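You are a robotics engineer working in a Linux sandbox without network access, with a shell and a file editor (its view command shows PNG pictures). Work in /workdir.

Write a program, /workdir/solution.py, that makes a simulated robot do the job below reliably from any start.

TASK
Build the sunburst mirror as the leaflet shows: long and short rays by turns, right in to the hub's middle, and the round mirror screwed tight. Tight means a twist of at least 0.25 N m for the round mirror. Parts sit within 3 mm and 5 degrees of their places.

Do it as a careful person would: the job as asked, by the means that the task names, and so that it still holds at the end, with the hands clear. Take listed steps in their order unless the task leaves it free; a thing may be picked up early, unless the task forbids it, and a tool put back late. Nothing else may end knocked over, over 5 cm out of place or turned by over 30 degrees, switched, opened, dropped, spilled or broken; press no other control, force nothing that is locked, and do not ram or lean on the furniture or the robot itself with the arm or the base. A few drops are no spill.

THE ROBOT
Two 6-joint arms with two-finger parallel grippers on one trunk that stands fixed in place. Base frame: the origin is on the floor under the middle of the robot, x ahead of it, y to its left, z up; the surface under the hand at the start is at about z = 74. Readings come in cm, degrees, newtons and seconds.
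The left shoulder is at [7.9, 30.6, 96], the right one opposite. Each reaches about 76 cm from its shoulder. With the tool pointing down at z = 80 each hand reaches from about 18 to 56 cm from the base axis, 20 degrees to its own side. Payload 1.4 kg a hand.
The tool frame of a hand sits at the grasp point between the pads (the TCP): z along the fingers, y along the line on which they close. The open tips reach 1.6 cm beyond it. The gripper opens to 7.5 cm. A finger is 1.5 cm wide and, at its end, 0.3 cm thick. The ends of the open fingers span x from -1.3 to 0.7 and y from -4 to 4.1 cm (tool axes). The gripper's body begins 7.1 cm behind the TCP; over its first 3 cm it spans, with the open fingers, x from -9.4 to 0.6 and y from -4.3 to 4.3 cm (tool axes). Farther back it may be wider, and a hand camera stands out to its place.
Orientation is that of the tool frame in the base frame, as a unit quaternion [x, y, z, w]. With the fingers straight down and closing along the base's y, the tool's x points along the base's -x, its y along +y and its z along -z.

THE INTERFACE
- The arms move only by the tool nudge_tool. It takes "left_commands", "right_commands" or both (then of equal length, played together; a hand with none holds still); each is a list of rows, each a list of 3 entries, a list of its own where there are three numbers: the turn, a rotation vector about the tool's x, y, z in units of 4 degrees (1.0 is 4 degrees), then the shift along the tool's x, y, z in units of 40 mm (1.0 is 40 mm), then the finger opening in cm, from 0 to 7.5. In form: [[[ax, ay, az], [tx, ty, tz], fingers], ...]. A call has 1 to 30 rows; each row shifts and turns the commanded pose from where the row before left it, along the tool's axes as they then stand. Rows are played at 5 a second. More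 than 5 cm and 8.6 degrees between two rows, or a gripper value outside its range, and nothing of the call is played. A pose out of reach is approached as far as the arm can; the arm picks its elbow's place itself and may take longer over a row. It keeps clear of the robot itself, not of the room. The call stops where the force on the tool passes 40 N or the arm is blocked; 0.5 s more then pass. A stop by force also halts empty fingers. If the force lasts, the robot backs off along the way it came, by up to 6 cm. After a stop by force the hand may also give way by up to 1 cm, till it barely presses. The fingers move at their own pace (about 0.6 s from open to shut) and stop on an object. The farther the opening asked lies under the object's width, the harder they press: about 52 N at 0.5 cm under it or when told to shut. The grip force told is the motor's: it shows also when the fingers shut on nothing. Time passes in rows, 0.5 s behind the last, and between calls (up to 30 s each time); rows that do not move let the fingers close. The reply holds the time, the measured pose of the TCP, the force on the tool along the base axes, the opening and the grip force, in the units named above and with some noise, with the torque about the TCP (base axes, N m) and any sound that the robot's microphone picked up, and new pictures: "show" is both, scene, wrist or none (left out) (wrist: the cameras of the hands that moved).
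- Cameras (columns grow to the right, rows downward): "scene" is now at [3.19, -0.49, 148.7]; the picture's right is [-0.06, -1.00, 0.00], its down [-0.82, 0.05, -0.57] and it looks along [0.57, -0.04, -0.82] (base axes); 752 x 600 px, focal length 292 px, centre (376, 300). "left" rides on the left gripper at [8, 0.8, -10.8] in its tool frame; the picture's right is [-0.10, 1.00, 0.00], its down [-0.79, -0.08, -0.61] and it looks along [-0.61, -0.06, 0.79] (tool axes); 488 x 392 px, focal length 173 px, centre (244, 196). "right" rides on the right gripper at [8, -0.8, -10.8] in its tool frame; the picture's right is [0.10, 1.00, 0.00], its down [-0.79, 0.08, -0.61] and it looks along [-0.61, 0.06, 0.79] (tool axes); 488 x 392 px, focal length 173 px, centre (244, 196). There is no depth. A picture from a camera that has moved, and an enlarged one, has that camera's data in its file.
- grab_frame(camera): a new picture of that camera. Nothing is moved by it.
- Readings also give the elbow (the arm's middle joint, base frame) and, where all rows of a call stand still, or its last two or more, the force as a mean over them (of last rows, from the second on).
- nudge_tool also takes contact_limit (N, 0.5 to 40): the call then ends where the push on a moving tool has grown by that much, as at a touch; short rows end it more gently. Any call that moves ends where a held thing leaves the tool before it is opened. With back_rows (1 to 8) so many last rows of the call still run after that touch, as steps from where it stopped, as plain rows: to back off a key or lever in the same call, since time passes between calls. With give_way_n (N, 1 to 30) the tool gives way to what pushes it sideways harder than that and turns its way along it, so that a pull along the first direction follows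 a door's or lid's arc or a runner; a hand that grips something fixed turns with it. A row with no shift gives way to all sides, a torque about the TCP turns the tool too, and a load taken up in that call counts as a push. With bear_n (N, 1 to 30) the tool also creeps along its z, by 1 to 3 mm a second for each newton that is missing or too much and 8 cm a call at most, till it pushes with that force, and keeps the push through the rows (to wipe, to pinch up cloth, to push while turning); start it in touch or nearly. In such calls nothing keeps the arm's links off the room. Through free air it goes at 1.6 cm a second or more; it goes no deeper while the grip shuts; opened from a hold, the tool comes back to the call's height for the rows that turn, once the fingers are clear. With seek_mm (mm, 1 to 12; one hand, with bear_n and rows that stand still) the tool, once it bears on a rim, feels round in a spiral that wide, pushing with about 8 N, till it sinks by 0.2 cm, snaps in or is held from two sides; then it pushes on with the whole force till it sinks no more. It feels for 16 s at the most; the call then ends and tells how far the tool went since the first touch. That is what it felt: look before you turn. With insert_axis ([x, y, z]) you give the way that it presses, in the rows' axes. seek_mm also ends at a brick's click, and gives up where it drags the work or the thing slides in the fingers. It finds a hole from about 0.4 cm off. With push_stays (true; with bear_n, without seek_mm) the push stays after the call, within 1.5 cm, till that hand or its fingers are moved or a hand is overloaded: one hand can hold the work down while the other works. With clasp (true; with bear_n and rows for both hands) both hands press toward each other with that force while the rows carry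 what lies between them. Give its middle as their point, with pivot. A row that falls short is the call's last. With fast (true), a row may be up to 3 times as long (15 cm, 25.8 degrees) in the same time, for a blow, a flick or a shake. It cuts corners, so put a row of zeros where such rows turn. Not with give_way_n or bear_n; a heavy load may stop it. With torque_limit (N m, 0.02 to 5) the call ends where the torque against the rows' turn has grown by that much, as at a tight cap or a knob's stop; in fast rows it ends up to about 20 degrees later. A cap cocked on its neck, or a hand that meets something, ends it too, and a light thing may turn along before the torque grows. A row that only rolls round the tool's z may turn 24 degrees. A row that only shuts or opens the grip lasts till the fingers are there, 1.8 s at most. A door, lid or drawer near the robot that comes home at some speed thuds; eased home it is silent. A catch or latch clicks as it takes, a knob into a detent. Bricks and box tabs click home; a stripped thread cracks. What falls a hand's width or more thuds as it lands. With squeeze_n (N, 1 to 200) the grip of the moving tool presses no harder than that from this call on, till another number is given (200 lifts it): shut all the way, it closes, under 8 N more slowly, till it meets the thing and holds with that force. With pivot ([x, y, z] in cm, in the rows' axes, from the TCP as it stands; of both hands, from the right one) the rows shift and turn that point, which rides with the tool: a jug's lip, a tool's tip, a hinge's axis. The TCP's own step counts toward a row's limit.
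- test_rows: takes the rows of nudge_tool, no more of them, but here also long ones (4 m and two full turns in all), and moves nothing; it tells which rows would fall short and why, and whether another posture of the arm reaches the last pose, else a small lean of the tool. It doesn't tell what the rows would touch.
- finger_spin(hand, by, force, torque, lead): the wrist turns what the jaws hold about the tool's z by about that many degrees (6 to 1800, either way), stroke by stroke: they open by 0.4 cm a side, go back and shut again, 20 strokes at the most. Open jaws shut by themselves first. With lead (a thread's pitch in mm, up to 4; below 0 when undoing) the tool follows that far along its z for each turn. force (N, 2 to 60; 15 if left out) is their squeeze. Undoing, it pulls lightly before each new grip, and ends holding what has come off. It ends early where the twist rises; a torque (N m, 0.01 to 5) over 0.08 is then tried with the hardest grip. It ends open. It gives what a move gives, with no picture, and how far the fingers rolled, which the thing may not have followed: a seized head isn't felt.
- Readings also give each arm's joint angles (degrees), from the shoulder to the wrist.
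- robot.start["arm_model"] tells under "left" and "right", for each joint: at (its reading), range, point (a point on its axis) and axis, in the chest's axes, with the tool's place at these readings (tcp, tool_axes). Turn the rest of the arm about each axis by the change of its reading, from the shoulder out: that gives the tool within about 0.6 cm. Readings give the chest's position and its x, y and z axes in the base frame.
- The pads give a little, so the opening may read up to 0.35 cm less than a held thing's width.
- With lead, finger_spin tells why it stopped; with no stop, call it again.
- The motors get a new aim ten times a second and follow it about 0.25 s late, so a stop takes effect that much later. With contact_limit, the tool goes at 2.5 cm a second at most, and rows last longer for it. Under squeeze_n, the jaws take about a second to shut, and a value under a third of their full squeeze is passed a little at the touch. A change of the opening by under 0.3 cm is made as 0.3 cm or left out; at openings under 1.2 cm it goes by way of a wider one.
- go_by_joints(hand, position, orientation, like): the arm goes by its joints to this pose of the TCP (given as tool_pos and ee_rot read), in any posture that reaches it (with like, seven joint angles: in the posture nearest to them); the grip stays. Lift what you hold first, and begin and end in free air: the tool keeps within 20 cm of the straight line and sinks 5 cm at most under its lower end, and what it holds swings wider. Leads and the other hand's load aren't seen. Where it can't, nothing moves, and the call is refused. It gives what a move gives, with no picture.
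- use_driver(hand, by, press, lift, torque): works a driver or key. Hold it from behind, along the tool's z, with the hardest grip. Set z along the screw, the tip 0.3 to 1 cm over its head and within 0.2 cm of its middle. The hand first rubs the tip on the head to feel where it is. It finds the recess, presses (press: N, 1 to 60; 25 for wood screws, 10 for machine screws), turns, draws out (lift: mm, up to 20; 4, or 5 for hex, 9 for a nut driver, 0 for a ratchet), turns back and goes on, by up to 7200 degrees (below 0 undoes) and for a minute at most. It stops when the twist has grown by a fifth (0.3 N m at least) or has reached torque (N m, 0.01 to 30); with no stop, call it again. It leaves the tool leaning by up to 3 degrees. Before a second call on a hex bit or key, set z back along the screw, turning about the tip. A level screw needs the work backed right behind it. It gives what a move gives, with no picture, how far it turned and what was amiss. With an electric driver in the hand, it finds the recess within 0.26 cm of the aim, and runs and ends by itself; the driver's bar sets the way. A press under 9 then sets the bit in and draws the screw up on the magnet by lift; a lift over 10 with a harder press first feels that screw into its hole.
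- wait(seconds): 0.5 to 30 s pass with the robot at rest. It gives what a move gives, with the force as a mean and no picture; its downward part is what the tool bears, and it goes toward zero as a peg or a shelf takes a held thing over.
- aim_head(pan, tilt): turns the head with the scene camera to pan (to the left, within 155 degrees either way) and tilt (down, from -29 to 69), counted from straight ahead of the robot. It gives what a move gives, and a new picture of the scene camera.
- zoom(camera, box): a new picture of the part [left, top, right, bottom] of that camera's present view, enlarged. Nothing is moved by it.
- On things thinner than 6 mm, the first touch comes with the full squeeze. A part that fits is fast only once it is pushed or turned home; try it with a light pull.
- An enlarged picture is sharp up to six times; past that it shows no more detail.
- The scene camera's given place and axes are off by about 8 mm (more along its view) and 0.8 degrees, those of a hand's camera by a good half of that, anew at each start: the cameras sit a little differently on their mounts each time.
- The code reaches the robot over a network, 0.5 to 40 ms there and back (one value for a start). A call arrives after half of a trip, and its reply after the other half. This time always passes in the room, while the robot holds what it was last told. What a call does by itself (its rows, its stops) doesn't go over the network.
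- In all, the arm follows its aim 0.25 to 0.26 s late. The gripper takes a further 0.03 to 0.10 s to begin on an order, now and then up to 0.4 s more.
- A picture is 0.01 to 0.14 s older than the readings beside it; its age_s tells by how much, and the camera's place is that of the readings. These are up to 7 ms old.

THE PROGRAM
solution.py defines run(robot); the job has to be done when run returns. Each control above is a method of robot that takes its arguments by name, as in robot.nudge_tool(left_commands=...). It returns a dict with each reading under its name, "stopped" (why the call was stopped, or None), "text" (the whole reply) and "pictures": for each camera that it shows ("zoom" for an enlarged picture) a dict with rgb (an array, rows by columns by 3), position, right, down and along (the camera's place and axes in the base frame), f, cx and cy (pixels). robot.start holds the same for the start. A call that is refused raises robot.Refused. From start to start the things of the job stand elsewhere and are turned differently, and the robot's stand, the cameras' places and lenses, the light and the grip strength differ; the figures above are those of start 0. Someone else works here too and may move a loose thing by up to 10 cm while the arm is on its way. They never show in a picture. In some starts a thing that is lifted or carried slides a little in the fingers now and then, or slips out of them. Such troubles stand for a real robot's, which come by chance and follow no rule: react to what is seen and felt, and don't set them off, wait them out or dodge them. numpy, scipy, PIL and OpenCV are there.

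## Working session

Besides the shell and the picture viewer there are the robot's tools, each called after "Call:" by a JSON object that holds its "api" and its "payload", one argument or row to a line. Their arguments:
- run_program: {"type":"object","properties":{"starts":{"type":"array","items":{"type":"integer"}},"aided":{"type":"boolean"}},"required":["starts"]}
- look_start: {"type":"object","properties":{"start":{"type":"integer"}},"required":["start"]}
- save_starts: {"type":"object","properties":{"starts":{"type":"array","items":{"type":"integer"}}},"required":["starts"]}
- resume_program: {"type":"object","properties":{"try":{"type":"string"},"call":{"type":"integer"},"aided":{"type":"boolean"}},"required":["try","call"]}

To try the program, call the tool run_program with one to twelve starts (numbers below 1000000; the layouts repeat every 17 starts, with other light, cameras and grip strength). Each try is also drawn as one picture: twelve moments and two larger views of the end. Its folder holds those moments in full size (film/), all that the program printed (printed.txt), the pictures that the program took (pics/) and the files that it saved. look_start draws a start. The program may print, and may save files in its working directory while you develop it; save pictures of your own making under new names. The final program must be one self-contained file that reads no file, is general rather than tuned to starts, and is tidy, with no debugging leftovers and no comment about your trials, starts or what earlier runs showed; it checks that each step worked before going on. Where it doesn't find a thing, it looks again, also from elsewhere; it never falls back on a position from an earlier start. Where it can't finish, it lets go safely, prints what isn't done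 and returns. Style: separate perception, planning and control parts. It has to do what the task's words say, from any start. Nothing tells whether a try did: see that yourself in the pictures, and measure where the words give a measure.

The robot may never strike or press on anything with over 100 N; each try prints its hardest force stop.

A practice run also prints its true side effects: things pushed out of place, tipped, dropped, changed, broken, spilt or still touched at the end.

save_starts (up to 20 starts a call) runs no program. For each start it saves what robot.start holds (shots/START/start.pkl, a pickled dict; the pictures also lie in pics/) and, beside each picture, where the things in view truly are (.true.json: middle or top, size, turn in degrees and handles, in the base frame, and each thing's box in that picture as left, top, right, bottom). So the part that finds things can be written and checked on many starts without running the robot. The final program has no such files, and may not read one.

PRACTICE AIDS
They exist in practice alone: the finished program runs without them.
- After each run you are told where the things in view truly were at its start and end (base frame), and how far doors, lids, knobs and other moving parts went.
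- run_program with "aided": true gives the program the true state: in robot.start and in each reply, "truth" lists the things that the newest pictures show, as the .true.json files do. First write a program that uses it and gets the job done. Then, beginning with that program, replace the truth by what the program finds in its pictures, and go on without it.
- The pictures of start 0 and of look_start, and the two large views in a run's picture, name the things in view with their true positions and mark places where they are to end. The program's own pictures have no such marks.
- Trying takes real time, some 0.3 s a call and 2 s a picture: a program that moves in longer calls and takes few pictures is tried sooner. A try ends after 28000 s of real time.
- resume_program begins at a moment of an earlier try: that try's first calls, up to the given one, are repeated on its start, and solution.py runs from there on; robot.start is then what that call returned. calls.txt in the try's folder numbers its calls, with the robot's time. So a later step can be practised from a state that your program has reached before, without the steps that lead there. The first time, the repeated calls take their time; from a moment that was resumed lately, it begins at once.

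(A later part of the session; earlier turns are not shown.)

```bash
cd /workdir/dev; cat p1_base.py p3c_plan.py
```

```text
"""Builds the sunburst mirror: long rays, short rays, pearl plate, round mirror.

Lengths are in cm and angles in degrees. A pose is a 4 x 4 matrix.
"""
import copy
import itertools
import math

import cv2
import numpy as np
from scipy.optimize import linear_sum_assignment
from scipy.spatial.transform import Rotation

# ---------------------------------------------------------------------------
# Geometry
# ---------------------------------------------------------------------------


def unit(v):
    v = np.asarray(v, float)
    return v / np.maximum(np.linalg.norm(v, axis=-1, keepdims=True), 1e-12)


def norm(v):
    return float(np.linalg.norm(v))


def sind(a):
    return math.sin(math.radians(a))


def cosd(a):
    return math.cos(math.radians(a))


def wrap(a, period=360.0):
    return (a + period / 2) % period - period / 2


def bearing(v):
    return math.degrees(math.atan2(v[1], v[0]))


def heading(a):
    return np.array([cosd(a), sind(a), 0.0])


def shift(x=0.0, y=0.0, z=0.0):
    pose = np.eye(4)
    pose[:3, 3] = x, y, z
    return pose


def turn(x=0.0, y=0.0, z=0.0):
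    """Pose that turns by the rotation vector (x, y, z)."""
    pose = np.eye(4)
    pose[:3, :3] = cv2.Rodrigues(np.radians([float(x), float(y), float(z)]))[0]
    return pose


def inverse(pose):
    back = np.eye(4)
    back[:3, :3] = pose[:3, :3].T
    back[:3, 3] = -pose[:3, :3].T @ pose[:3, 3]
    return back


def carry(pose, points):
    return np.asarray(points, float) @ pose[:3, :3].T + pose[:3, 3]


def twist(pose):
    """Shift and rotation vector of a pose as six numbers."""
    return np.concatenate([pose[:3, 3], Rotation.from_matrix(pose[:3, :3]).as_rotvec(degrees=True)])


def from_twist(six):
    return shift(*six[:3]) @ turn(*six[3:])


def place_of(pose):
    return pose[:3, 3]


def yaw_of(pose):
    return bearing(pose[:3, 0])


def roll_of(pose):
    """How far the pose is turned about its x from lying level."""
    return bearing((pose[2, 2], pose[2, 1]))


def tilt_of(pose):
    return math.degrees(math.acos(min(1.0, abs(pose[2, 2]))))


def upright(pose):
    """The pose without its roll."""
    return shift(*place_of(pose)) @ turn(z=yaw_of(pose)) @ turn(y=-math.degrees(math.asin(pose[2, 0])))


def flat_distance(a, b):
    return math.hypot(a[0] - b[0], a[1] - b[1])


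def ring(radius, height, count, phase=0.0):
    a = np.radians(phase) + np.arange(count) * 2 * np.pi / count
    return np.stack([radius * np.cos(a), radius * np.sin(a), np.full(count, float(height))], 1)


# ---------------------------------------------------------------------------
# Planning: room on the table, grasps and the order of the work
# ---------------------------------------------------------------------------

LEANS = (0.0, 8.0, 15.0, 21.0, 26.0, 31.0, -10.0, -20.0)
FAR_LEANS = LEANS + (38.0, 45.0, -30.0, -40.0)
MIRROR_LEANS = (15.0, 22.0, 29.0)
SUN_RADIUS = BOSS_RADIUS + RAY_LENGTH["long"]
STUD_GRIP = np.array([0.1, 0.0, FINGER_END - 1.0])
GRIP_ALONG = {"long": (4.8, 4.8), "short": (4.3, 4.7)}
DISC_GRIPS = {"plate": (3.2, 1.05), "mirror": (7.4, 5.7)}
HAND_BALLS = np.array([[x, y * sense, z, radius] for sense in (1, -1) for x, y, z, radius in (
    (0.2, 4.0, -1.0, 1.9), (-0.2, 5.4, -5.6, 2.2), (-7.6, 3.8, -6.4, 3.8), (8.4, 0.0, -12.5, 2.6), (-4.3, 0.0, -17.0, 4.4))])
NEVER = 1000.0


def hand_points(opening):
    """Points on the fingers, the palm and the camera, in the tool's frame."""
    finger = np.concatenate([low + share * (high - low) for low, high in zip(FINGER, FINGER[1:])
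                             for share in (0.0, 0.25, 0.5, 0.75)])
    finger = finger + [0.0, opening / 2 + 0.05, 0.0]
    palm = [[x, y, -7.1] for x in np.linspace(-9.4, 0.6, 6) for y in np.linspace(-4.5, 4.5, 5)]
    rails = [[x, y, z] for x in (-9.0, -4.5, 0.0) for y in (-6.0, 6.0) for z in (-9.5, -16.0)]
    camera = [[x, y, z] for x, z in ((6.4, -9.4), (8.1, -10.7), (9.8, -12.0), (8.0, -15.0)) for y in (-3.0, 0.0, 3.0)]
    return np.concatenate([finger, finger * [1, -1, 1], palm, rails, camera])


def hand_sweep(opening, width):
    """Points that the hand passes as it comes in with this opening and shuts to this width."""
    return np.concatenate([hand_points(width)] + [hand_points(opening) - [0.0, 0.0, back] for back in (0.0, 1.2, 2.4)])


def trunk_gap(side, joints):
    """How far the hand stays from the platform and the posts that the arms stand on."""
    x, y, z = carry(tool_pose(side, joints), HAND_BALLS[:, :3]).T
    platform = np.linalg.norm(np.maximum([x - 15.0, np.abs(y) - 43.0, np.abs(z - 82.65) - 2.95], 0.0), axis=0)
    post = np.linalg.norm(np.maximum([np.hypot(x - 6.0, np.abs(y) - 30.0) - 3.9, z - 101.7], 0.0), axis=0)
    return float((np.minimum(platform, post) - HAND_BALLS[:, 3]).min())


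def ray_hold(kind, reverse, lean, depth=0.5):
    """The tool's pose in the frame of a held ray. Unless reversed, the camera faces the blunt end."""
    return (shift(GRIP_ALONG[kind][reverse], 0.0, -depth) @ turn(z=180.0 * reverse) @ DOWN
            @ turn(y=-lean) @ shift(*-PINCH))


def plate_hold(sense, lean):
    """The tool's pose in the frame of the plate, with one finger inside its rim."""
    return shift(6.1, 0.0, 0.6) @ turn(z=90.0 * sense) @ DOWN @ turn(y=-lean) @ shift(*-PINCH + [0.5, 0.0, 0.0])


def mirror_hold(lean):
    """The tool's pose in the frame of the mirror. A lean keeps the wrist still while the hand turns."""
    return shift(z=0.92) @ DOWN @ turn(y=-lean) @ shift(-0.12, 0.0, -1.05)


def posture(side, point, local, pitch, tilt, roll):
    """The tool's pose with these wrist angles that brings its local point to the given point."""
    swing = bearing(point - arm_root(side))
    for _ in range(6):
        axes = turn(z=swing) @ turn(y=pitch - 90.0) @ turn(z=tilt) @ turn(x=roll) @ HAND
        axes[:3, 3] = 0.0
        pose = shift(*point) @ axes @ inverse(shift(*local))
        swing = bearing(place_of(pose @ HAND_BACK) - arm_root(side))
    return pose


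def raised(joints, rise, farthest=60.0):
    """The joints with the wrist so much higher, and drawn in as far as that takes."""
    polar = to_polar(joints)
    polar[1:3] = min(polar[1], farthest), polar[2] + rise
    while rise > 0 and polar[1] > 20.0 and from_polar(polar)[2] < JOINT_LOW[2]:
        polar[1] -= 0.25
    return from_polar(polar)


class Grasp:
    """A way to take a part: the arm, its style of hold, the tool's pose in the part's frame."""

    def __init__(self, side, style, hold, cost, opening, sway=0.0, yaw=0.0):
        self.side, self.style, self.hold, self.cost, self.opening = side, style, hold, cost, opening
        self.sway, self.yaw = sway, yaw

    def pose(self, part):
        rest = upright(part.pose) if part.kind in RAYS else part.pose
        return rest @ turn(z=self.yaw) @ turn(x=self.sway) @ self.hold


class Planner:
    """Chooses grasps, places and ways that the arms can reach and that leave the hands room."""

    def __init__(self, calibration, bench):
        self.calibration, self.bench = calibration, bench
        self.spot = None
        self.tried = []

    def relief(self, without=(), margin=0.0):
        return Relief(self.bench.ground, [p for p in self.bench.parts() if p not in without], margin)

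    def strain(self, side, pose):
        """A cost for how near the pose brings the arm to its joints' limits or to the trunk."""
        joints = self.calibration.joints(side, pose)
        room = joint_room(joints)
        gap = trunk_gap(side, joints) if room >= 2.0 and place_of(pose)[0] < 40.0 else 3.0
        return NEVER if room < 2.0 or gap < 0.9 else 0.2 * max(0.0, 12.0 - room) + 2.0 * max(0.0, 2.5 - gap)

    def route(self, side, start, goal, body, without=()):
        """The lowest way between two postures on which the body's points stay well clear."""
        relief = self.relief(without, 1.5)
        lowest = [carry(self.calibration.tool(side, joints), body)[:, 2].min() for joints in (start, goal)]
        least = min(2.0, trunk_gap(side, start), trunk_gap(side, goal)) - 0.1
        for farthest in (60.0, 45.0, 35.0):
            for level in np.arange(min(lowest), max(*lowest, TABLE + 16.0) + 1.0):
                ends = [raised(joints, max(0.0, level - low), farthest) for joints, low in zip((start, goal), lowest)]
                middle = swing_path(side, *ends, 3.3)
                if all(relief.clearance(carry(self.calibration.tool(side, j), body)) > 1.5 and trunk_gap(side, j) > least
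                       for j in middle):
                    return swing_path(side, start, ends[0], 2.2) + middle + swing_path(side, ends[1], goal, 2.2)
        return None

    def viewpoint(self, side, target, body, roll, distance=19.0, tilt=0.0, steepest=180.0):
        """The most upright pose from which the hand's camera sees the target beyond the fingers."""
        local = place_of(self.calibration.mount(side)) + distance * unit([-0.15, 0.0, 1.0])
        relief = self.relief(margin=1.0)
        for pitch in np.arange(steepest, 115.0, -5.0):
            pose = posture(side, target, local, pitch, tilt, roll)
            if self.strain(side, pose) < NEVER and relief.clearance(carry(pose, body)) > 1.5:
                return pose
        return None

    def in_zone(self, points, spot, margin=0.0):
        """Whether any point lies where the rays will be or on the hub's way to this spot."""
        way = np.linspace(place_of(self.bench.hub.pose), spot, 10)
        gaps = np.linalg.norm(points[:, None, :2] - way[:, :2], axis=2) - margin
        return gaps[:, -1].min() < SUN_RADIUS + 0.6 or gaps.min() < (SUN_RADIUS if self.bench.filled else HUB_RADIUS) + 0.6

    def in_the_way(self, spot):
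        return [part for part in self.bench.loose if self.in_zone(carry(part.pose, part.model.hull), spot)]

    def choose_spot(self):
        """Sets where the hub is to lie, with room for the rays and near both arms; True if it must move."""
        bench, here = self.bench, place_of(self.bench.hub.pose)
        edge, things = (cv2.distanceTransform(cells.astype(np.uint8), cv2.DIST_L2, 0) * CELL
                        for cells in (bench.table | (bench.ground > TABLE), bench.ground <= TABLE))
        room = np.minimum(edge - SUN_RADIUS + BALL, things - SUN_RADIUS)

        def far(place):
            return max(45.0, *(flat_distance(place, arm_root(side)) for side in SIDES))

        def cost(place):
            crowded = 6.0 * max(0.0, 1.5 - lookup(room, place)) + 0.7 * len(self.in_the_way(place))
            return far(place) + crowded + 0.05 * flat_distance(place, here)

        places = [np.array([x, y, TABLE]) for x in np.arange(34.0, 56.0, 0.5) for y in np.arange(-14.0, 14.0, 0.5)]
        enough = min(1.5, max(lookup(room, place) for place in places)) - 0.5
        best = min((place for place in places if lookup(room, place) >= enough), key=cost)
        if bench.filled:
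            stays = far(here) < 56.0 and (lookup(room, here) > -0.3 or not bench.lacking("long"))
        else:
            stays = far(here) < max(far(best), 48.0) + 1.2 and lookup(room, here) > enough - 0.4
        note("spot", here, lookup(room, here), far(here), best, lookup(room, best), far(best), stays)  #dbg
        self.spot = here if stays else best
        return not stays

    def drag(self):
        """The arm and the first and last pose of its tool that draw the hub by its stud to the spot."""
        hub, relief, hand, best = self.bench.hub, self.relief([self.bench.hub], 0.5), hand_points(3.0), (NEVER, None)
        move = shift(*(self.spot - place_of(hub.pose)) * [1, 1, 0])
        for side, roll, pitch in itertools.product(SIDES, range(-100, 101, 10), range(180, 125, -5)):
            first = posture(side, carry(hub.pose, [0.0, 0.0, STUD_TOP]), STUD_GRIP, pitch, 0.0, roll)
            cost = (180 - pitch) * (1.0 + abs(sind(roll))) / 5.0
            for pose in (first, move @ first, shift(z=3.5) @ first) if cost < best[0] else ():
                cost += self.strain(side, pose) + NEVER * (relief.clearance(carry(pose, hand)) < 0.0)
            best = min(best, (cost, (side, first, move @ first)), key=lambda option: option[0])
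        return best[1]

    @staticmethod
    def styles(part, leans=LEANS):
        near = [side for side in SIDES if flat_distance(place_of(part.pose), arm_root(side)) < 80.0]
        return list(itertools.product(near, (False, True), leans))

    def crowding(self, without):
        """A measure of how much a hand that comes in along its fingers and shuts would touch."""
        cores, plain, roomy = (self.relief(without, margin) for margin in (-0.5, 0.0, 0.5))

        def measure(tool, sweep):
            points = carry(tool, sweep)
            if cores.clearance(points) < -0.3 or roomy.clearance(points[sweep[:, 2] < -4.0]) < 0.0:
                return NEVER
            return 0.8 * plain.overlap(points) + 0.15 * roomy.overlap(points)

        return measure

    def ray_grasps(self, ray, styles, most_sway):
        """The best grasp in each style that can take the ray where it lies."""
        pose, grasps = upright(ray.pose), []
        if self.relief([ray], -0.25).clearance(ray.core) < -1.0:
            return grasps
        crowding, sweeps = self.crowding([ray]), {opening: hand_sweep(opening, 1.2) for opening in (3.6, 2.6, 2.1)}
        sways = [0.0] + [s * a for a in np.arange(7.0, most_sway + 0.1, 7.0) for s in (1, -1)]
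        for style in styles:
            side, reverse, lean = style
            best = Grasp(side, None, None, NEVER, None)
            again = sum(1.0 + 2.0 * (other[:2] == style[:2]) + 2.0 * (other == style) for other in ray.tried)
            for sway, depth in itertools.product(sways, (0.5, 0.2, -0.1)):
                skew = abs(wrap(roll_of(ray.pose) - sway, 90.0))
                cost = again + 1.5 * reverse + (lean / 18.0) ** 2 + (sway / 10.0) ** 2 + 8.0 * (0.5 - depth) ** 2 + max(0.0, skew - 27.0)
                if cost < best.cost:
                    hold = ray_hold(ray.kind, reverse, lean, depth)
                    tool = pose @ turn(x=sway) @ hold
                    cost += self.strain(side, tool)
                    for opening, sweep in sweeps.items():
                        total = cost + (3.6 - opening) ** 2
                        total += crowding(tool, sweep) if total < best.cost else 0.0
                        if total < best.cost:
                            best = Grasp(side, style, hold, total, opening, sway)
            if best.cost < NEVER:
                grasps.append(best)
        return grasps

    def grasp_again(self, part, grasp):
        """The grasp of the same style that suits the part's new pose; None if there is none."""
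        if part.kind not in RAYS:
            return grasp
        return next(iter(self.ray_grasps(part, [grasp.style], max(21.0, abs(grasp.sway) + 7.0))), None)

    def easiest_grasp(self, parts):
        """The part and the grasp that are best for just moving one of these parts; None if none can be taken."""
        options = [(part, grasp) for part in parts for grasp in (
            self.ray_grasps(part, self.styles(part, FAR_LEANS), 42.0) if part.kind in RAYS else self.disc_grasps(part))]
        return min(options, key=lambda option: option[1].cost, default=None)

    def slot_costs(self, kind, slots, styles, without):
        """For each style and slot, how hard it is to put a ray in."""
        relief, hand, costs = self.relief(without), hand_points(2.4), {}
        around = self.relief([self.bench.hub, *without], 0.5)
        for slot in slots:
            pose = self.bench.hub.pose @ slot_pose(slot)
            free = around.clearance(carry(pose @ shift(0.3, 0.0, 0.3), RAYS[kind].hull[8:])) > 0.0
            for style in styles:
                tool = pose @ shift(0.4, 0.0, 0.2) @ ray_hold(kind, *style[1:])
                cost = self.strain(style[0], shift(z=1.5) @ tool) + 4.0 * self.tried.count((style, slot))
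                clear = free and cost < NEVER and relief.clearance(carry(tool, hand)) > 0.0
                costs[style, slot] = cost if clear else NEVER
        return costs

    def push_hold(self, slot):
        """The arm and the hold that suit a ray which lies in this slot; None if there are none."""
        pose, relief, hand, best = self.bench.hub.pose @ slot_pose(slot), self.relief(), hand_sweep(2.4, 2.4), (NEVER, None)
        for side, reverse, lean in itertools.product(SIDES, (False, True), LEANS):
            hold = ray_hold(self.bench.filled[slot], reverse, lean, 0.3)
            cost = self.strain(side, pose @ hold) + self.strain(side, pose @ hold @ shift(z=-3.0)) + 1.5 * reverse + (lean / 18.0) ** 2
            if cost < best[0] and relief.clearance(carry(pose @ hold, hand)) > 0.0:
                best = (cost, (side, hold))
        return best[1]

    def next_ray(self, kind, most_sway=21.0):
        """The ray to put in next, with its grasp and slot; None if none can go in as it lies."""
        rays = self.bench.loose_of(kind)
        grasps = [self.ray_grasps(ray, self.styles(ray), most_sway) for ray in rays]
        styles = {grasp.style for found in grasps for grasp in found}
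        best = (math.inf, None)
        for slots in self.bench.slot_choices(kind) if styles else ():
            costs = self.slot_costs(kind, slots, styles, rays)
            options = [[min(((g.cost + costs[g.style, slot], g) for g in found), key=lambda o: o[0], default=(NEVER, None))
                        for slot in slots] for found in grasps]
            table = np.array([[min(cost, NEVER) for cost, _ in row] for row in options])
            rows, columns = linear_sum_assignment(table)
            pairs = [(r, c) for r, c in zip(rows, columns) if table[r, c] < NEVER]
            for r, c in sorted(pairs, key=lambda pair: self.urgency(rays[pair[0]]) + table[pair]):
                grasp, total = options[r][c][1], table[rows, columns].sum()
                if total < best[0] and min(self.slot_costs(kind, [slots[c]], [grasp.style], [rays[r]]).values()) < NEVER:
                    best = (total, (rays[r], grasp, slots[c]))
        return best[1]

    def resting_place(self, side, load):
        """The poses of tool and part that lay the held part on free ground where it is easy to take again."""
        bench, relief, hand = self.bench, self.relief(margin=2.0), hand_points(7.4 if load.kind == "mirror" else 2.6)
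        free = widened(bench.table, -2.0) & (relief.heights < np.minimum(grown(bench.floor, -1.5), MAT_TOP) + 0.1)
        held, again, rolls = load.pose, [inverse(load.pose)], (0.0,)
        if load.kind in RAYS:
            held = held @ turn(x=90.0 * round(roll_of(DOWN @ held) / -90.0))
            again = [ray_hold(load.kind, *style) for style in ((False, 0.0), (False, 26.0), (True, 0.0))]
            rolls = (0.0, 15.0, -15.0)
        best = (NEVER, None)
        for reach, swing, yaw in itertools.product(range(22, 52, 3), range(-80, 81, 6), range(0, 360, 30)):
            place = arm_root(side) + reach * heading(swing)
            if not lookup(free, place):
                continue
            pose = shift(*place[:2], lookup(bench.floor, place)) @ turn(z=yaw)
            pose = lying(load.kind, place, yaw, bench.floor) if load.kind in RAYS else pose
            hull = carry(pose, load.model.hull)
            if lookup(free, hull).all() and not self.in_zone(hull, self.spot, 2.0):
                later = sum(min(self.strain(side, pose @ hold), 6.0) for hold in again) + abs(reach - 36.0) / 10.0
                later += flat_distance(place, self.spot) / 30.0
                for roll in rolls if later < best[0] else ():
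                    tool = shift(z=0.3) @ pose @ turn(x=roll) @ inverse(held)
                    cost = later + self.strain(side, tool) + (roll / 15.0) ** 2 + (tilt_of(tool) / 25.0) ** 2
                    if cost < best[0] and relief.clearance(carry(tool, hand)) > -0.15:
                        best = (cost, (tool, pose))
        return best[1]

    def best_yaw(self, side, pose, hold, sweep, without=()):
        """The cost and the yaw, about the axis of a round part at this pose, that suit the hold best."""
        relief, options = self.relief(without, 0.5), []
        for yaw in range(0, 360, 10):
            tool = pose @ turn(z=yaw) @ hold
            joints, points = self.calibration.joints(side, tool), carry(tool, sweep)
            cost = self.strain(side, tool) + self.strain(side, shift(z=2.0) @ tool) + to_polar(joints)[1] / 20.0 + abs(joints[5]) / 100.0
            options.append((cost + relief.overlap(points) + NEVER * (relief.clearance(points[sweep[:, 2] < -4.0]) < 0.0), yaw))
        return min(options)

    def disc_grasps(self, part, goal=None):
        """The grasps, best first, that can take the plate or the mirror and bring it to the goal."""
        opening, width = DISC_GRIPS[part.kind]
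        sweep, grasps = hand_sweep(opening, width), []
        if part.kind == "plate":
            holds = {(sense, lean): plate_hold(sense, lean) for sense in (1, -1) for lean in (0.0, 12.0, 24.0)}
        else:
            holds = {(1, lean): mirror_hold(lean) for lean in MIRROR_LEANS}
        for side, (style, hold) in itertools.product(SIDES, holds.items()):
            cost, yaw = self.best_yaw(side, part.pose, hold, sweep, [part])
            if cost < NEVER and goal is not None:
                cost += self.best_yaw(side, goal, hold, hand_points(width), [part])[0]
            cost += (style[1] / 10.0) ** 2 + 3.0 * part.tried.count((side, *style))
            grasps.append(Grasp(side, (side, *style), hold, cost, opening, yaw=yaw))
        return sorted((grasp for grasp in grasps if grasp.cost < NEVER), key=lambda grasp: grasp.cost)

    def stroke(self, side, centre, holds):
        """Which of the holds gives the mirror the widest turn, with its first and last yaw."""
        ahead, options = bearing(centre - arm_root(side)), []
        for hold, half in itertools.product(holds, range(95, 10, -5)):
            tools = [shift(*centre) @ turn(z=ahead + share * half) @ hold for share in (-1.0, -0.5, 0.0, 0.5, 1.0)]
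            if min(joint_room(self.calibration.joints(side, tool)) for tool in tools) > 6.0:
                options.append((half - 2.0 * tilt_of(hold), hold, ahead + half, ahead - half))
        return max(options, key=lambda option: option[0])[1:] if options else None

    def urgency(self, ray):
        """Lower for rays that lie near the hub or on top of others, which go first."""
        middle = carry(ray.pose, ray.model.ball / 2)
        return -20.0 * (flat_distance(middle, place_of(self.bench.hub.pose)) < 21.0) - 10.0 * (middle[2] > TABLE + 2.6)
```

```bash
cd /workdir/dev; cat p4_ctl.py p5b_look.py
```

```text
# ---------------------------------------------------------------------------
# Control: the arms and the cameras
# ---------------------------------------------------------------------------

FRICTION = {"drag": ([0.27, 0.8, 0.8, 0.5, 0.6, 0.6], [0.27, 1.5, 0.8, 0.5, 0.6, 0.6]),
            "stick": ([0.5, 1.3, 1.1, 0.65, 0.65, 0.7], [0.55, 2.25, 1.05, 0.5, 0.6, 0.7]),
            "gain": ([0.55, 0.75, 0.5, 0.38, 0.35, 0.33], [0.45, 0.45, 0.5, 0.42, 0.35, 0.33])}
STIFFNESS = np.radians([80.0, 80.0, 80.0, 10.0, 10.0, 10.0])
TAP_SCATTER = np.array([0.07, 0.16, 0.2, 0.09, 0.06, 0.05])
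JOINT_SETS = [np.array([code >> j & 1 for j in range(6)], bool) for code in range(1, 64)]
SHOULDER = np.eye(6)[1]
COARSE = np.array([0.12, 0.12, 0.12, 1.2, 1.2, 1.2])
REST_SCATTER = np.array([0.12, 0.25, 0.35, 0.25, 0.25, 0.2])
DRIFT_CENTRE = shift(35.0, 0.0, 85.0)
DRIFT_SPREAD = np.diag([1.0, 1.0, 1.0, 4.0, 4.0, 4.0])


class Blocked(Exception):
    """A move was stopped or can't be made."""


class Link:
    """Passes calls on to the robot and keeps the newest readings."""

    def __init__(self, robot):
        self.robot = robot
        self.reply = robot.start
        self.lenses = robot.start["pictures"]
        self.calls = 0  #dbg

    def call(self, name, **arguments):
        try:
            reply = getattr(self.robot, name)(**arguments)
        except self.robot.Refused as refusal:
            raise Blocked(str(refusal)) from refusal
        self.calls += 1  #dbg
        if "left_tool_pos" in reply:
            self.reply = reply
        return reply

    def box_round(self, camera, pose, points):
        """The part of the camera's view, at this pose, that shows the points."""
        whole = View(self.lenses[camera], pose)
        pixels = np.clip(whole.project(points), 0.0, whole.size)
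        size = whole.size * np.clip((np.ptp(pixels, axis=0) / whole.size).max(), 1.0 / 6.0, 1.0)
        corner = np.clip((pixels.min(0) + pixels.max(0) - size) / 2, 0.0, whole.size - size)
        return np.r_[corner, corner + size].tolist()

    def picture(self, camera, box=None):
        reply = self.call("zoom", camera=camera, box=box) if box else self.call("grab_frame", camera=camera)
        TRUTH[:] = reply.get("truth") or []  #dbg
        return reply["pictures"]["zoom" if box else camera]


def friction(name, joints):
    """A figure of each joint's friction, which changes from the folded to the stretched arm."""
    folded, stretched = np.array(FRICTION[name])
    return folded + (stretched - folded) * np.clip(to_polar(joints)[1] / 25.0 - 1.0, 0.0, 1.0)


def choose_taps(error, slope):
    """The joint steps that best take away the error, allowing for how each joint scatters."""
    best, steps = error @ error, np.zeros(6)
    for chosen in JOINT_SETS:
        part = slope[:, chosen]
        effect = (part ** 2).sum(0)
        move = -np.linalg.solve(part.T @ part + np.diag(0.03 * effect), part.T @ error)
        left = error + part @ move
        cost = left @ left + 0.4 * effect @ (TAP_SCATTER[chosen] ** 2 + (0.15 * move) ** 2)
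        if cost < best:
            best, steps = cost, np.zeros(6)
            steps[chosen] = move
    return steps


class Arm:
    """One arm. Its joints stick, so moves lead them and short taps settle them.

    joints and aim are in the terms of the readings; poses are true ones. Rows only
    add to the robot's aim, so it may drift from the one kept here: doubt tells how far.
    """

    def __init__(self, link, side, calibration):
        self.link, self.side, self.calibration = link, side, calibration
        self.opening = 7.5
        self.resume()

    def resume(self):
        """Takes up control where the robot has set the aim by itself."""
        self.joints = read_joints(self.side, self.link.reply)
        self.aim = self.joints.copy()
        self.doubt = 0.3 ** 2 * DRIFT_SPREAD

    @property
    def pose(self):
        return self.calibration.tool(self.side, self.joints)

    @property
    def width(self):
        return self.link.reply[self.side + "_width"]

    @property
    def torque(self):
        """The torque on the hand about the upright."""
        return self.link.reply[self.side + "_wrist_torque"][2]

    def solve(self, pose):
        return self.calibration.joints(self.side, pose)

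    def reaches(self, pose, room=0.0):
        return joint_room(self.solve(pose)) >= room

    def next_rows(self, ahead):
        """Rows for one call of nudge_tool; the aims that they lead through are taken off the list."""
        rows = []
        while ahead and len(rows) < 30:
            step = twist(inverse(tool_pose(self.side, self.aim)) @ tool_pose(self.side, ahead[0]))
            if norm(step[:3]) > 4.9 or norm(step[3:]) > 8.4:
                ahead.insert(0, (self.aim + ahead[0]) / 2)
            else:
                self.aim = ahead.pop(0)
                rows.append([(step[3:] / 4.0).tolist(), (step[:3] / 4.0).tolist(), float(self.opening)])
        return rows

    def play(self, aims, **options):
        ahead = list(aims)
        while ahead:
            reply = self.link.call("nudge_tool", **{self.side + "_commands": self.next_rows(ahead)}, **options)
            self.joints = read_joints(self.side, reply)
            self.doubt = self.doubt + 0.012 ** 2 * DRIFT_SPREAD
            if reply["stopped"] or "out of reach" in reply["text"]:
                miss = np.abs(self.aim - self.joints).max()
                note("STOP", self.side, reply["stopped"], reply[self.side + "_force"], self.joints, self.aim - self.joints, [l for l in reply["text"].splitlines() if "reach" in l])  #dbg
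                self.resume()
                if reply["stopped"] or miss > 6.0:
                    raise Blocked(reply["stopped"] or "out of reach")

    def lead_for(self, joints, press):
        """How far the aim must lead the joints for the tool to press down with so many newtons."""
        if not press:
            return 0.0
        rise = slopes(lambda q: place_of(self.calibration.tool(self.side, q)), joints)[1][2]
        return -press * np.degrees(rise / 100.0) / STIFFNESS

    def follow(self, path, press=0.0):
        """Goes through these joints, leading each by its friction; gives the length of each one's last run."""
        start = self.joints  #dbg
        mark, run, aims = self.joints, np.zeros(6), []
        for joints in path:
            step = np.where(np.abs(joints - mark) > 0.1, joints - mark, 0.0)
            mark, run = mark + step, np.where(step * run < 0, 0.0, run) + step
            aims.append(joints + np.sign(run) * friction("drag", joints) + self.lead_for(joints, press))
        self.play(aims + aims[-1:])
        LOG.append(dict(tag="follow", side=self.side, q0=start, goal=path[-1], q=self.joints, run=run, press=press))  #dbg
        return run

    def drifted(self, drift):
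        """The aim after a small shift and turn in the base frame."""
        return arm_joints(self.side, DRIFT_CENTRE @ from_twist(drift) @ inverse(DRIFT_CENTRE) @ tool_pose(self.side, self.aim))

    def roam(self, path):
        """Follows a path through free air and corrects the aim by where the joints come to rest."""
        run = self.follow(path)
        slid = np.abs(run) > 1.0
        surprise = self.joints + slid * np.sign(run) * friction("drag", self.joints) - self.aim
        scatter = np.diag(np.where(slid, REST_SCATTER, 0.75 * friction("stick", self.joints)) ** 2)
        slope = slopes(self.drifted, np.zeros(6))[1]
        if surprise @ np.linalg.solve(slope @ self.doubt @ slope.T + scatter, surprise) > 25.0:
            self.doubt = self.doubt + 0.1 ** 2 * DRIFT_SPREAD
        gain = self.doubt @ slope.T @ np.linalg.inv(slope @ self.doubt @ slope.T + scatter)
        LOG.append(dict(tag="roam", side=self.side, q=self.joints, run=run, surprise=surprise, fix=gain @ surprise, call=self.link.calls))  #dbg
        self.aim, self.doubt = self.drifted(gain @ surprise), self.doubt - gain @ slope @ self.doubt

    def glide(self, pose, pace=1.5, pivot=(0.0, 0.0, 0.0)):
        offsets = self.calibration.offsets(self.side)
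        path = straight_path(self.side, self.joints + offsets, self.solve(pose) + offsets, pace, pivot)
        self.follow([joints - offsets for joints in path])

    def arc(self, point):
        """How a point of the tool moves for each degree of the shoulder alone."""
        return carry(self.calibration.tool(self.side, self.joints + SHOULDER), point) - carry(self.pose, point)

    def dip(self, depth, point):
        """Lowers a point of the tool by the shoulder alone: the stuck joints keep it on its arc."""
        goal, lead = self.joints[1] + depth / -self.arc(point)[2], friction("stick", self.joints)[1]
        for _ in range(3):
            start = self.joints
            self.play([start + SHOULDER * (lead + share * (goal - start[1])) for share in (0.1, 0.4, 0.7, 1.0, 1.0)])
            LOG.append(dict(tag="dip", side=self.side, q0=start, goal=goal, q=self.joints, lead=lead))  #dbg
            if goal - self.joints[1] < 0.25:
                break
            lead += min(goal - self.joints[1], 0.5)

    def settle(self, pose, local, tolerance=COARSE, taps=8):
        """Taps the joints till the frame that rides on the tool at local has the pose."""
        goal = inverse(pose)
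        extra, joint = np.zeros((2, 6)), np.arange(6)

        def miss(joints):
            return twist(goal @ self.calibration.tool(self.side, joints) @ local) / tolerance

        for _ in range(taps):
            error, slope = slopes(miss, self.joints)
            steps = np.clip(choose_taps(error, slope), -0.7, 0.7)
            if np.abs(error).max() < 1.0 or not steps.any():
                break
            way, start = np.sign(steps), self.joints
            stick, gain = friction("stick", start), friction("gain", start)
            lead = way * (stick + extra[(way > 0) * 1, joint]) + steps / gain
            self.play([start + lead, start + steps])
            short = way * (steps - (self.joints - start))
            LOG.append(dict(tag="tap", side=self.side, q0=start, steps=steps, q=self.joints, lead=lead, n=_))  #dbg
            extra[(way > 0) * 1, joint] += np.clip(0.6 * short / gain, -0.4, 0.5)
        LOG.append(dict(tag="settle", n=_, err=miss(self.joints) * tolerance, tol=tolerance))  #dbg

    def grip(self, opening, **options):
        """Eases the joints, then opens or shuts the fingers."""
        self.play([self.joints])
        self.opening = opening
        self.play([self.aim], **options)

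    def look(self, points=None, box=None):
        """A new picture of the hand's camera, enlarged round the points, with the hand masked."""
        if points is not None:
            box = self.link.box_round(self.side, self.calibration.camera(self.side, self.joints), points)
        picture = self.link.picture(self.side, box)
        self.joints = read_joints(self.side, self.link.reply)
        view = View(picture, self.calibration.camera(self.side, self.joints))
        view.mask = hand_mask(view, self.pose, self.width)
        keep_view(self, view, picture)  #dbg
        return view


# ---------------------------------------------------------------------------
# Control: looking over the table
# ---------------------------------------------------------------------------

TILES = [np.array([[x, middle + y, MAP_LEVEL] for x in (16.0, 78.0) for y in (-21.0, 21.0)]) for middle in (42.0, 0.0, -42.0)]
CALIBRATION_VIEWS = ((165.0, 0.0, 0.0, 25.0), (175.0, 0.0, -100.0, 19.0), (180.0, 15.0, -55.0, 22.0), (180.0, 0.0, 0.0, 17.0),
                     (180.0, -15.0, 55.0, 22.0), (175.0, 0.0, 100.0, 19.0), (160.0, -12.0, 75.0, 20.0), (160.0, 12.0, -75.0, 20.0))


class Lookout:
    """Brings the bench and the calibration up to date."""

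    def __init__(self, hands):
        self.hands, self.bench, self.calibration = hands, hands.bench, hands.calibration
        self.calibrated_at = {}

    def aim_head(self):
        picture = self.hands.link.call("aim_head", pan=0.0, tilt=58.0)["pictures"]["scene"]
        self.calibration.told["scene"] = camera_pose(picture)

    def view(self, points=None):
        """A new picture of the head's camera, enlarged round the points."""
        link, pose = self.hands.link, self.calibration.camera("scene")
        picture = link.picture("scene", None if points is None else link.box_round("scene", pose, points))
        keep_view(None, View(picture, pose), picture)  #dbg
        return View(picture, pose)

    def find_hub(self, survey, plates):
        """A close view of the hub and the hub's pose in it; it may lie under the plate."""
        bench = self.bench
        last = bench.hub.pose if bench.hub else shift(z=TABLE)
        facing = turn(z=yaw_of(last))
        if plates and bench.filled and flat_distance(place_of(plates[0].pose), place_of(last)) < 14.0:
            view = self.view(carry(last, ring(SUN_RADIUS + 1.5, 1.0, 12)))
            fits = [locate_turned_hub(view, shift(*place_of(pose)[:2], TABLE) @ facing, bench.filled, shadows_of(plates))
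                    for pose in (plates[0].pose, last)]
            fit = max(fits, key=lambda fit: fit.support)
            note("  hub under plate", twist(fit.pose), fit.support, fit.count)  #dbg
            if fit.support > 0.6:
                return view, fit.pose
        for place in survey.hub_places():
            view, guess = self.view(place + ring(SUN_RADIUS + 1.5, 1.0, 12)), shift(*place) @ facing
            fit = find_hub(view, guess, 1.5, bench.filled) or find_hub(view, guess, 1.5, {}, 0.45)
            if fit is not None:
                note("  hub", twist(fit.pose), fit.support, fit.count)  #dbg
                return view, fit.pose
        raise Lost("the hub isn't seen")

    def survey(self):
        """Finds the hub, the loose parts and the ground; gives the filled slots that don't look so."""
        bench = self.bench
        survey = Survey([self.view()] + [self.view(tile) for tile in TILES])
        plates = survey.find_discs("plate", [], Relief(survey.floor, bench.built()[:1 + len(bench.filled)]).heights)
        view, hub = self.find_hub(survey, plates)
        hub = min((hub @ turn(z=steps * SLOT_STEP) for steps in sorted(range(-7, 7), key=abs)),
                  key=lambda pose: len(survey.amiss(pose, bench.filled)))
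        plate = find_stacked(view, hub, "plate")
        mirror = find_stacked(view, hub, "mirror") if plate else []
        bench.hub = Part("hub", shift(*view.on_level(view.project(place_of(hub)), TABLE)) @ turn(z=yaw_of(hub)))
        earlier, complete = bench.loose, mirror or len(bench.filled) == SLOTS
        bench.stacked = plate + mirror if complete else []
        for _ in range(2):
            bench.loose = [] if complete else list(plate)
            survey.find_loose(bench)
            survey.map_floor(bench.parts())
        bench.table, bench.floor, bench.ground = survey.table, survey.floor, survey.ground(bench.parts())
        if not mirror:
            self.search(survey)
        for part in bench.loose:
            part.recall(earlier)
        note("SURVEY", len(bench.filled), [p.kind for p in bench.stacked], {k: len(bench.loose_of(k)) for k in COUNTS}, "amiss", survey.amiss(hub, bench.filled)); audit(bench)  #dbg
        return survey.amiss(hub, bench.filled)

    def search(self, survey):
        """Looks with the hands' cameras if no part of the kind that comes next has been seen."""
        bench, hands = self.bench, self.hands
        for side, (x, y) in itertools.product(SIDES, ((40.0, 12.0), (58.0, 30.0), (35.0, 50.0))):
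            kind = bench.next_kind()
            if kind is None or bench.loose_of(kind):
                return
            arm = hands.take_arm(side)
            hands.face(arm, np.array([x, y * SIDES[side], TABLE]), 0.0, (30.0, 36.0))
            Survey([arm.look()], survey).find_loose(bench)

    def uncalibrated(self):
        """The arms that haven't looked at the hub near where it lies now."""
        place = place_of(self.bench.hub.pose)
        return [side for side in SIDES if side not in self.calibrated_at or flat_distance(self.calibrated_at[side], place) > 5.0]

    def sight_hub(self, guess):
        view = self.view(carry(guess, ring(HUB_RADIUS + 3.0, 1.0, 12)))
        return view, find_hub(view, guess, 2.0, self.bench.filled)

    def calibrate(self, side):
        """Finds the errors of an arm and its camera by looking at the hub from several postures."""
        hands, calibration, bench = self.hands, self.calibration, self.bench
        first_view, first = self.sight_hub(bench.hub.pose)
        if first is None:
            raise Lost("the hub isn't seen")
        arm, known = hands.take_arm(side), len(calibration.sightings)
        calibration.begin_spell(on_table(first.pose))
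        calibration.add("scene", None, first_view, first)
        calibration.solve()
        self.circle_hub(arm)
        hands.park(arm)
        last_view, last = self.sight_hub(calibration.hub())
        if last is None or norm(twist(inverse(first.pose) @ first_view.pose @ inverse(last_view.pose) @ last.pose)[:2]) > 0.4:
            calibration.drop_spell()
            calibration.solve()
            raise Lost("the hub was moved")
        if len(calibration.sightings) < known + 4:
            raise Lost("the hub isn't seen from the hand")
        note("offsets", side, calibration.offsets(side), calibration.values[calibration.BASES[side]], calibration.values[calibration.MOUNTS[side]], calibration.values[calibration.MOUNTS["scene"]], "hub", twist(calibration.hub()), "rms", calibration.misfits(calibration.values).std())  #dbg
        bench.hub.pose = calibration.hub()
        self.calibrated_at[side] = place_of(bench.hub.pose)

    def circle_hub(self, arm):
        hands, calibration, views, radius = self.hands, self.calibration, [], 4.0
        size = View(hands.link.lenses[arm.side], np.eye(4)).size
        arm.opening = 7.5
        for steepest, tilt, roll, distance in CALIBRATION_VIEWS:
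            pose = hands.planner.viewpoint(arm.side, place_of(calibration.hub()), hands.body(arm), roll, distance, tilt, steepest)
            if pose is None:
                continue
            hands.travel(arm, pose)
            views.append(arm.look(box=(np.tile(size, 2) * [0.25, 0.025, 0.75, 0.525]).tolist()))
            fit = find_hub(views[-1], calibration.hub(), radius, self.bench.filled)
            note("  cal", arm.side, tilt_of(pose), fit and (twist(inverse(calibration.hub()) @ fit.pose), round(fit.support, 2), fit.count))  #dbg
            if fit is not None:
                calibration.add(arm.side, arm.joints, views[-1], fit)
                calibration.solve()
                radius = 2.0
        tips = find_fingertips(views, views[0].pose @ inverse(calibration.mount(arm.side)), arm.width) if len(views) > 3 else None
        note("  tips", tips is not None)  #dbg
        if tips is not None:
            calibration.tips[arm.side] = tips, arm.width
            calibration.solve()
```

```bash
cd /workdir/dev; cat p2c_bench.py p2d_track.py; cat sm.py; ls ../runs | tail -20
```

```text
# ---------------------------------------------------------------------------
# Perception: what lies where on the table
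# ---------------------------------------------------------------------------

CELL = 0.25
GRID_CORNER = np.array([8.0, -70.0])
GRID_SHAPE = (336, 560)
COUNTS = {"long": SLOTS // 2, "short": SLOTS // 2, "plate": 1, "mirror": 1}
NAMES = {"long": "long ray", "short": "short ray", "plate": "pearl plate", "mirror": "round mirror"}


def cell_of(points):
    """Column and row of the table's grid; rows run along x and columns along y."""
    return ((np.asarray(points)[..., :2] - GRID_CORNER) / CELL)[..., ::-1]


def place_at(column, row, height):
    return np.array([*(GRID_CORNER + np.array([row, column]) * CELL), height])


def lookup(grid, points):
    cells = np.clip(np.round(cell_of(points)).astype(int), 0, np.array(GRID_SHAPE[::-1]) - 1)
    return grid[cells[..., 1], cells[..., 0]]


def paint(grid, centre, radius, value):
    cv2.circle(grid, np.round(4 * cell_of(centre)).astype(int).tolist(), round(4 * radius / CELL), float(value), -1, shift=2)


def grown(grid, margin):
    """The grid with its high values spread by the margin, or its low ones if that is negative."""
    size = 2 * round(abs(margin) / CELL) + 1
    disc = cv2.getStructuringElement(cv2.MORPH_ELLIPSE, (size, size))
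    return cv2.dilate(grid, disc) if margin > 0 else cv2.erode(grid, disc)


def lying(kind, middle, yaw, floor):
    """The pose in which a ray with this middle and yaw comes to rest on the floor."""
    model = RAYS[kind]
    blunt, along = middle - heading(yaw) * model.length / 2, model.bulk[:, 0]
    least = lookup(floor, blunt + np.outer(along, heading(yaw))) + model.bulk[:, 4]
    pitches = np.arange(-0.3, 0.3, 0.005)
    heights = (least - np.outer(pitches, along)).max(1)
    best = np.argmin(heights + pitches * 0.58 * model.length)
    return shift(*blunt[:2], heights[best]) @ turn(z=yaw) @ turn(y=-math.degrees(pitches[best]))


def resting(model, middle, floor):
    """The pose in which a round part with this middle comes to rest on the floor."""
    spread = np.concatenate([ring(share * model.radius, 0.0, 16) for share in (0.2, 0.4, 0.6, 0.8, 0.95)])
    pitches = np.concatenate([ring(size, 0.0, 24) for size in np.arange(0.0, 0.3, 0.02)])
    heights = (lookup(floor, middle + spread) - pitches @ spread.T).max(1)
    x, y, _ = np.degrees(pitches[heights.argmin()])
    return shift(*middle[:2], heights.min()) @ turn(y, -x)


class Part:
    """A part of the job. exact: a close look gave its pose. tried: the styles in which it was sought."""

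    def __init__(self, kind, pose):
        self.kind, self.pose = kind, pose
        self.exact, self.tried = False, []

    @property
    def model(self):
        return MODELS[self.kind]

    @property
    def core(self):
        return carry(self.pose, self.model.bulk[:, :3])

    def overlaps(self, other):
        """Whether the other part is of this kind and takes up much the same room."""
        gaps = np.linalg.norm(self.core[:, None, :2] - other.core[:, :2], axis=2)
        return other.kind == self.kind and (gaps.min(1) < 0.9).mean() > 0.4

    def recall(self, earlier):
        """Takes over what was learnt about this part if it still lies as before."""
        for other in earlier:
            if other.kind == self.kind and np.abs(other.core - self.core)[:, :2].max() < 1.2:
                self.tried = other.tried
                if other.exact:
                    self.pose, self.exact = other.pose, True


class Relief:
    """The heights of the ground and of the parts on it."""

    def __init__(self, ground, parts, margin=0.0):
        discs = [(*place[:2], place[2] + rise, radius) for part in parts
                 for place, (radius, rise) in zip(part.core, part.model.bulk[:, 3:])]
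        heights = np.zeros_like(ground)
        for disc in sorted(discs, key=lambda disc: disc[2]):
            paint(heights, disc[:2], disc[3], disc[2])
        self.heights = grown(np.maximum(heights, ground), margin)

    def clearance(self, points):
        return float((points[:, 2] - lookup(self.heights, points)).min())

    def overlap(self, points):
        """About how many of the points lie in something."""
        return float(np.clip((lookup(self.heights, points) - points[:, 2]) / 0.5, 0.0, 1.0).sum())


class Bench:
    """What is known of the table: its ground, the hub with what sits on it, and the loose parts."""

    def __init__(self):
        self.table = np.zeros(GRID_SHAPE, bool)
        self.floor = np.full(GRID_SHAPE, TABLE, np.float32)
        self.ground = self.floor.copy()
        self.hub = None
        self.filled = {}
        self.stacked = []
        self.loose = []
        self.tight = False

    def built(self):
        """The hub and all that sits on it."""
        seated = [Part(kind, self.hub.pose @ slot_pose(slot)) for slot, kind in self.filled.items()]
        return [self.hub] + seated + self.stacked if self.hub else []

    def move_hub(self, pose):
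        for part in self.stacked:
            part.pose = shift(*place_of(pose) - place_of(self.hub.pose)) @ part.pose
        self.hub.pose = pose

    def parts(self):
        return self.built() + self.loose

    def loose_of(self, kind):
        return [part for part in self.loose if part.kind == kind]

    def lacking(self, kind):
        """How many parts of this kind have yet to go on the hub."""
        return COUNTS[kind] - sum(part.kind == kind for part in self.built())

    def next_kind(self):
        return next((kind for kind in COUNTS if self.lacking(kind) > 0), None)

    def slot_choices(self, kind):
        """The sets of free slots that this kind of ray may fill: long and short go by turns."""
        starts = {(slot + (other != kind)) % 2 for slot, other in self.filled.items()} or {0, 1}
        return [[slot for slot in range(start, SLOTS, 2) if slot not in self.filled] for start in sorted(starts)]


# ---------------------------------------------------------------------------
# Perception: close looks with a hand's camera
# ---------------------------------------------------------------------------

WIDE = (0.7, 0.5, 0.4, 0.3, 0.2, 0.1, 0.06, 0.06)
NARROW = (0.2, 0.15, 0.1, 0.06, 0.06)
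MIRROR_SEAT = 2.4
ODD_LIES = ((0.0, 0.0, 0.0), (0.5, 0.0, 0.06), (-0.5, 0.0, 0.06), (1.1, 0.0, 0.08),
            (0.5, 7.0, 0.12), (0.5, -7.0, 0.12), (1.0, 14.0, 0.12), (1.0, -14.0, 0.12))
STACK_HEIGHTS = {"plate": (PLATE_SEAT,), "mirror": (MIRROR_SEAT, 2.7, 3.0)}


def outline_points(part, margin):
    """Points round a part, to aim a camera by."""
    points = carry(part.pose, part.model.hull)
    return np.concatenate([points + offset for offset in np.r_[np.eye(3), -np.eye(3)] * margin])


def levelled(pose):
    """The pose of a round part, set level if it is nearly so."""
    return pose if tilt_of(pose) > 4.5 else shift(*place_of(pose))


def locate_ray(view, ray):
    """Fits a lying ray to a close view. It may lie rolled or on other parts, but an odd lie must fit clearly better."""
    pivot, doubt = (ray.model.length / 2, 0.0, 0.0), [0.5, 0.5, 0.4, 2.0, 1.2, 2.0]
    moves = moves_about(pivot, np.linspace(-1.3, 1.3, 14), np.linspace(-1.3, 1.3, 14), np.linspace(-6.0, 6.0, 7))
    middle, best = upright(ray.pose) @ shift(*pivot), (-1.0, None)
    for (rise, pitch, oddness), roll in itertools.product(ODD_LIES, (0.0, 45.0)):
        if best[0] > 0.9 - oddness:
            break
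        pose = shift(z=rise) @ middle @ turn(y=pitch) @ inverse(shift(*pivot)) @ turn(x=roll)
        pose = scan(view, ray.model, pose, turn(x=-roll) @ moves @ turn(x=roll), 0.2)
        fit = fit_pose([view], ray.model, pose, doubt, (0.3,) + NARROW, None, pivot)
        best = max(best, (fit.support * min(fit.count / 25.0, 1.0) - oddness, fit), key=lambda option: option[0])
    return best[1]


def locate_disc(view, part):
    """Fits the lying plate or mirror to a close view."""
    guesses = [shift(x, y, z) @ part.pose for z in (0.0, -0.8, 0.8) for x in (0.0, -0.7, 0.7) for y in (0.0, -0.7, 0.7)]
    fit = best_fit(view, part.model, guesses, [1.0, 1.0, 0.4, 3.0, 3.0, 0.01], WIDE, enough=0.85)
    fit.pose = levelled(fit.pose)
    return fit


def locate_held_ray(view, kind, tool, held):
    """Fits the ray in the fingers; where it doesn't fit as it was taken, it may have slid or tipped."""
    pivot = carry(inverse(held), PINCH - [0.0, 0.0, 0.5]) * [1, 0, 0]

    def slid(alongs, rises, pitches):
        return [tool @ held @ shift(*pivot + [x, 0.0, z]) @ turn(y=pitch) @ shift(*-pivot)
                for x, z, pitch in itertools.product(alongs, rises, pitches)]

    fit = best_fit(view, RAYS[kind], slid((0.0, -0.3, 0.3), [0.0], [0.0]), [0.3, 0.1, 0.12, 0.5, 1.2, 0.5], NARROW, None, pivot)
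    if fit.support < 0.85:
        guesses = slid((0.0, -0.6, 0.6, -1.2, 1.2), (0.0, -0.5), (0.0, -7.0, 7.0, 15.0))
        other = best_fit(view, RAYS[kind], guesses, [0.5, 0.1, 0.3, 1.0, 4.0, 0.5], WIDE[2:], None, pivot)
        gripped = carry(inverse(tool) @ other.pose, pivot)[2] < FINGER_END + BAR_HALF
        fit = other if gripped and other.support > fit.support + 0.1 else fit
    return fit


def locate_held_disc(view, model, tool, held):
    """Fits the plate or the mirror in the fingers."""
    doubt = [0.3, 0.3, 0.2, 1.5, 1.5, 0.01]
    fit = fit_pose([view], model, tool @ held, doubt, (0.4, 0.3) + NARROW)
    if fit.support < 0.75:
        guesses = [tool @ shift(x, 0.0, z) @ shift(*PINCH) @ turn(y=pitch) @ shift(*-PINCH) @ held
                   for x in (0.0, -0.6, 0.6) for z in (0.0, 0.5) for pitch in (0.0, -7.0, 7.0)]
        fit = best_fit(view, model, guesses + [fit.pose], [0.5, 0.5, 0.3, 3.0, 3.0, 0.01], WIDE[1:])
    return fit


def locate_seated_ray(view, hub, slot, kind, hidden):
    """Fits a ray that should lie in this slot; it may stand off the middle."""
    back = inverse(hub)

    def sunk(points, eye):
        local = carry(back, points)
        return (np.hypot(local[:, 0], local[:, 1]) < HUB_RADIUS + 0.4) & (local[:, 2] < TOOTH_TOP) | hidden(points, eye)

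    guesses = [hub @ slot_pose(slot) @ shift(gap) for gap in (0.0, 0.3, 0.7)]
    return best_fit(view, RAYS[kind], guesses, [0.4, 0.06, 0.04, 1.0, 0.3, 1.0], NARROW, sunk)


def gap_in_slot(view, hub, slot, kind, cover):
    """How far the ray stands off the hub's middle; None if the view doesn't show it lying flat in this slot."""
    pose, hidden = hub @ slot_pose(slot), shadows_of(cover)
    if not view.shows(view.project(carry(pose, np.r_[RAYS[kind].ball + ring(BALL, 0.0, 6), [[0.0, 0.0, BAR_HALF]]]))).all():
        return None
    fit = locate_seated_ray(view, hub, slot, kind, hidden)
    off = twist(inverse(pose) @ fit.pose)
    note("    seat", slot, kind, "%.0f" % yaw_of(pose), off, fit.support, fit.count)  #dbg
    return off[0] if fit.support > 0.55 and off[0] > -0.3 and abs(off[1]) < 0.18 and abs(off[5]) < 3.0 else None


def find_stacked(view, hub, kind):
    """A list of the plate or the mirror if the view shows it on the stud, else an empty one."""
    guesses = [hub @ shift(z=height) for height in STACK_HEIGHTS[kind]]
    fit = best_fit(view, MODELS[kind], guesses, [0.15, 0.15, 0.1, 1.0, 1.0, 0.01], (0.3,) + NARROW)
    off = twist(inverse(hub) @ fit.pose)
    note("    stacked", kind, off, fit.support, fit.count)  #dbg
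    level = norm(off[3:5]) < 4.0 and off[2] < max(STACK_HEIGHTS[kind]) + 0.3
    found = fit.support > 0.55 and norm(off[:2]) < 0.3 and level
    return [Part(kind, shift(*place_of(hub)[:2], TABLE + off[2]))] if found else []


def locate_hub(view, pose, filled, hidden=None):
    """Fits the hub, with the rays that it holds, to a close view."""
    model = HubModel(filled)
    fit = fit_pose([view], model, pose, [0.5, 0.5, 0.2, 0.6, 0.6, 2.0], (0.5, 0.3, 0.2, 0.1, 0.06, 0.06), hidden)
    if fit.support < 0.75:
        guesses = [pose @ shift(x, y, z) for x in (0.0, -0.7, 0.7) for y in (0.0, -0.7, 0.7) for z in (-0.3, 0.3)]
        fit = best_fit(view, model, guesses + [fit.pose], [0.7, 0.7, 0.4, 1.0, 1.0, 2.0], WIDE[1:], hidden)
    return fit


def locate_turned_hub(view, pose, filled, hidden):
    """Fits the hub under the plate when it may have turned by any angle."""
    model, doubt = HubModel(filled), [0.5, 0.5, 0.2, 0.6, 0.6, 3.0]
    fit = fit_pose([view], model, pose, doubt, WIDE[1:], hidden)
    if fit.support < 0.8:
        guesses = [pose @ turn(z=share * SLOT_STEP) for share in np.arange(-6, 6) / 6.0]
        fit = best_fit(view, model, guesses, doubt, WIDE, hidden)
    return fit


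def follow_hub(view, pose, filled, hidden):
    """Corrects the pose of the hub when little of it but its rays shows."""
    offsets = np.r_[np.zeros((1, 3)), ring(0.25, 0.0, 4)]
    for more in (ring(0.6, 0.0, 8), ring(1.0, 0.0, 12), None):
        guesses = [pose @ shift(*offset) for offset in offsets]
        fit = best_fit(view, HubModel(filled), guesses, [0.25, 0.25, 0.08, 0.25, 0.25, 0.3], (0.25,) + NARROW, hidden)
        if fit.support > 0.75 or more is None:
            return fit
        offsets = np.r_[[carry(inverse(pose), place_of(fit.pose))], more]


"""summary of runs: sm.py glob [regex]"""
import sys,glob,re,os
pat=re.compile(sys.argv[2] if len(sys.argv)>2 else r'TROUBLE|STOP|END|PUSH|Traceback')
W=int(sys.argv[3]) if len(sys.argv)>3 else 170
for d in sorted(glob.glob('/workdir/runs/'+sys.argv[1]),key=lambda d:[int(x) for x in re.findall(r'\d+',os.path.basename(d))]):
    if not os.path.exists(d+'/notes.txt'): continue
    L=open(d+'/notes.txt').read().splitlines(); print('==',os.path.basename(d),L[-1].split(']')[0]+']')
    for l in L:
        if pat.search(l): print('  ',re.sub(' +',' ',l)[:W])
030_start34
030_start35
030_start36
030_start37
030_start38
030_start39
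030_start40
030_start41
030_start42
031_start0
031_start1
031_start3
032_start1
033_start1
034_start1
035_start1
036_start2
036_start4
036_start5
036_start6
```

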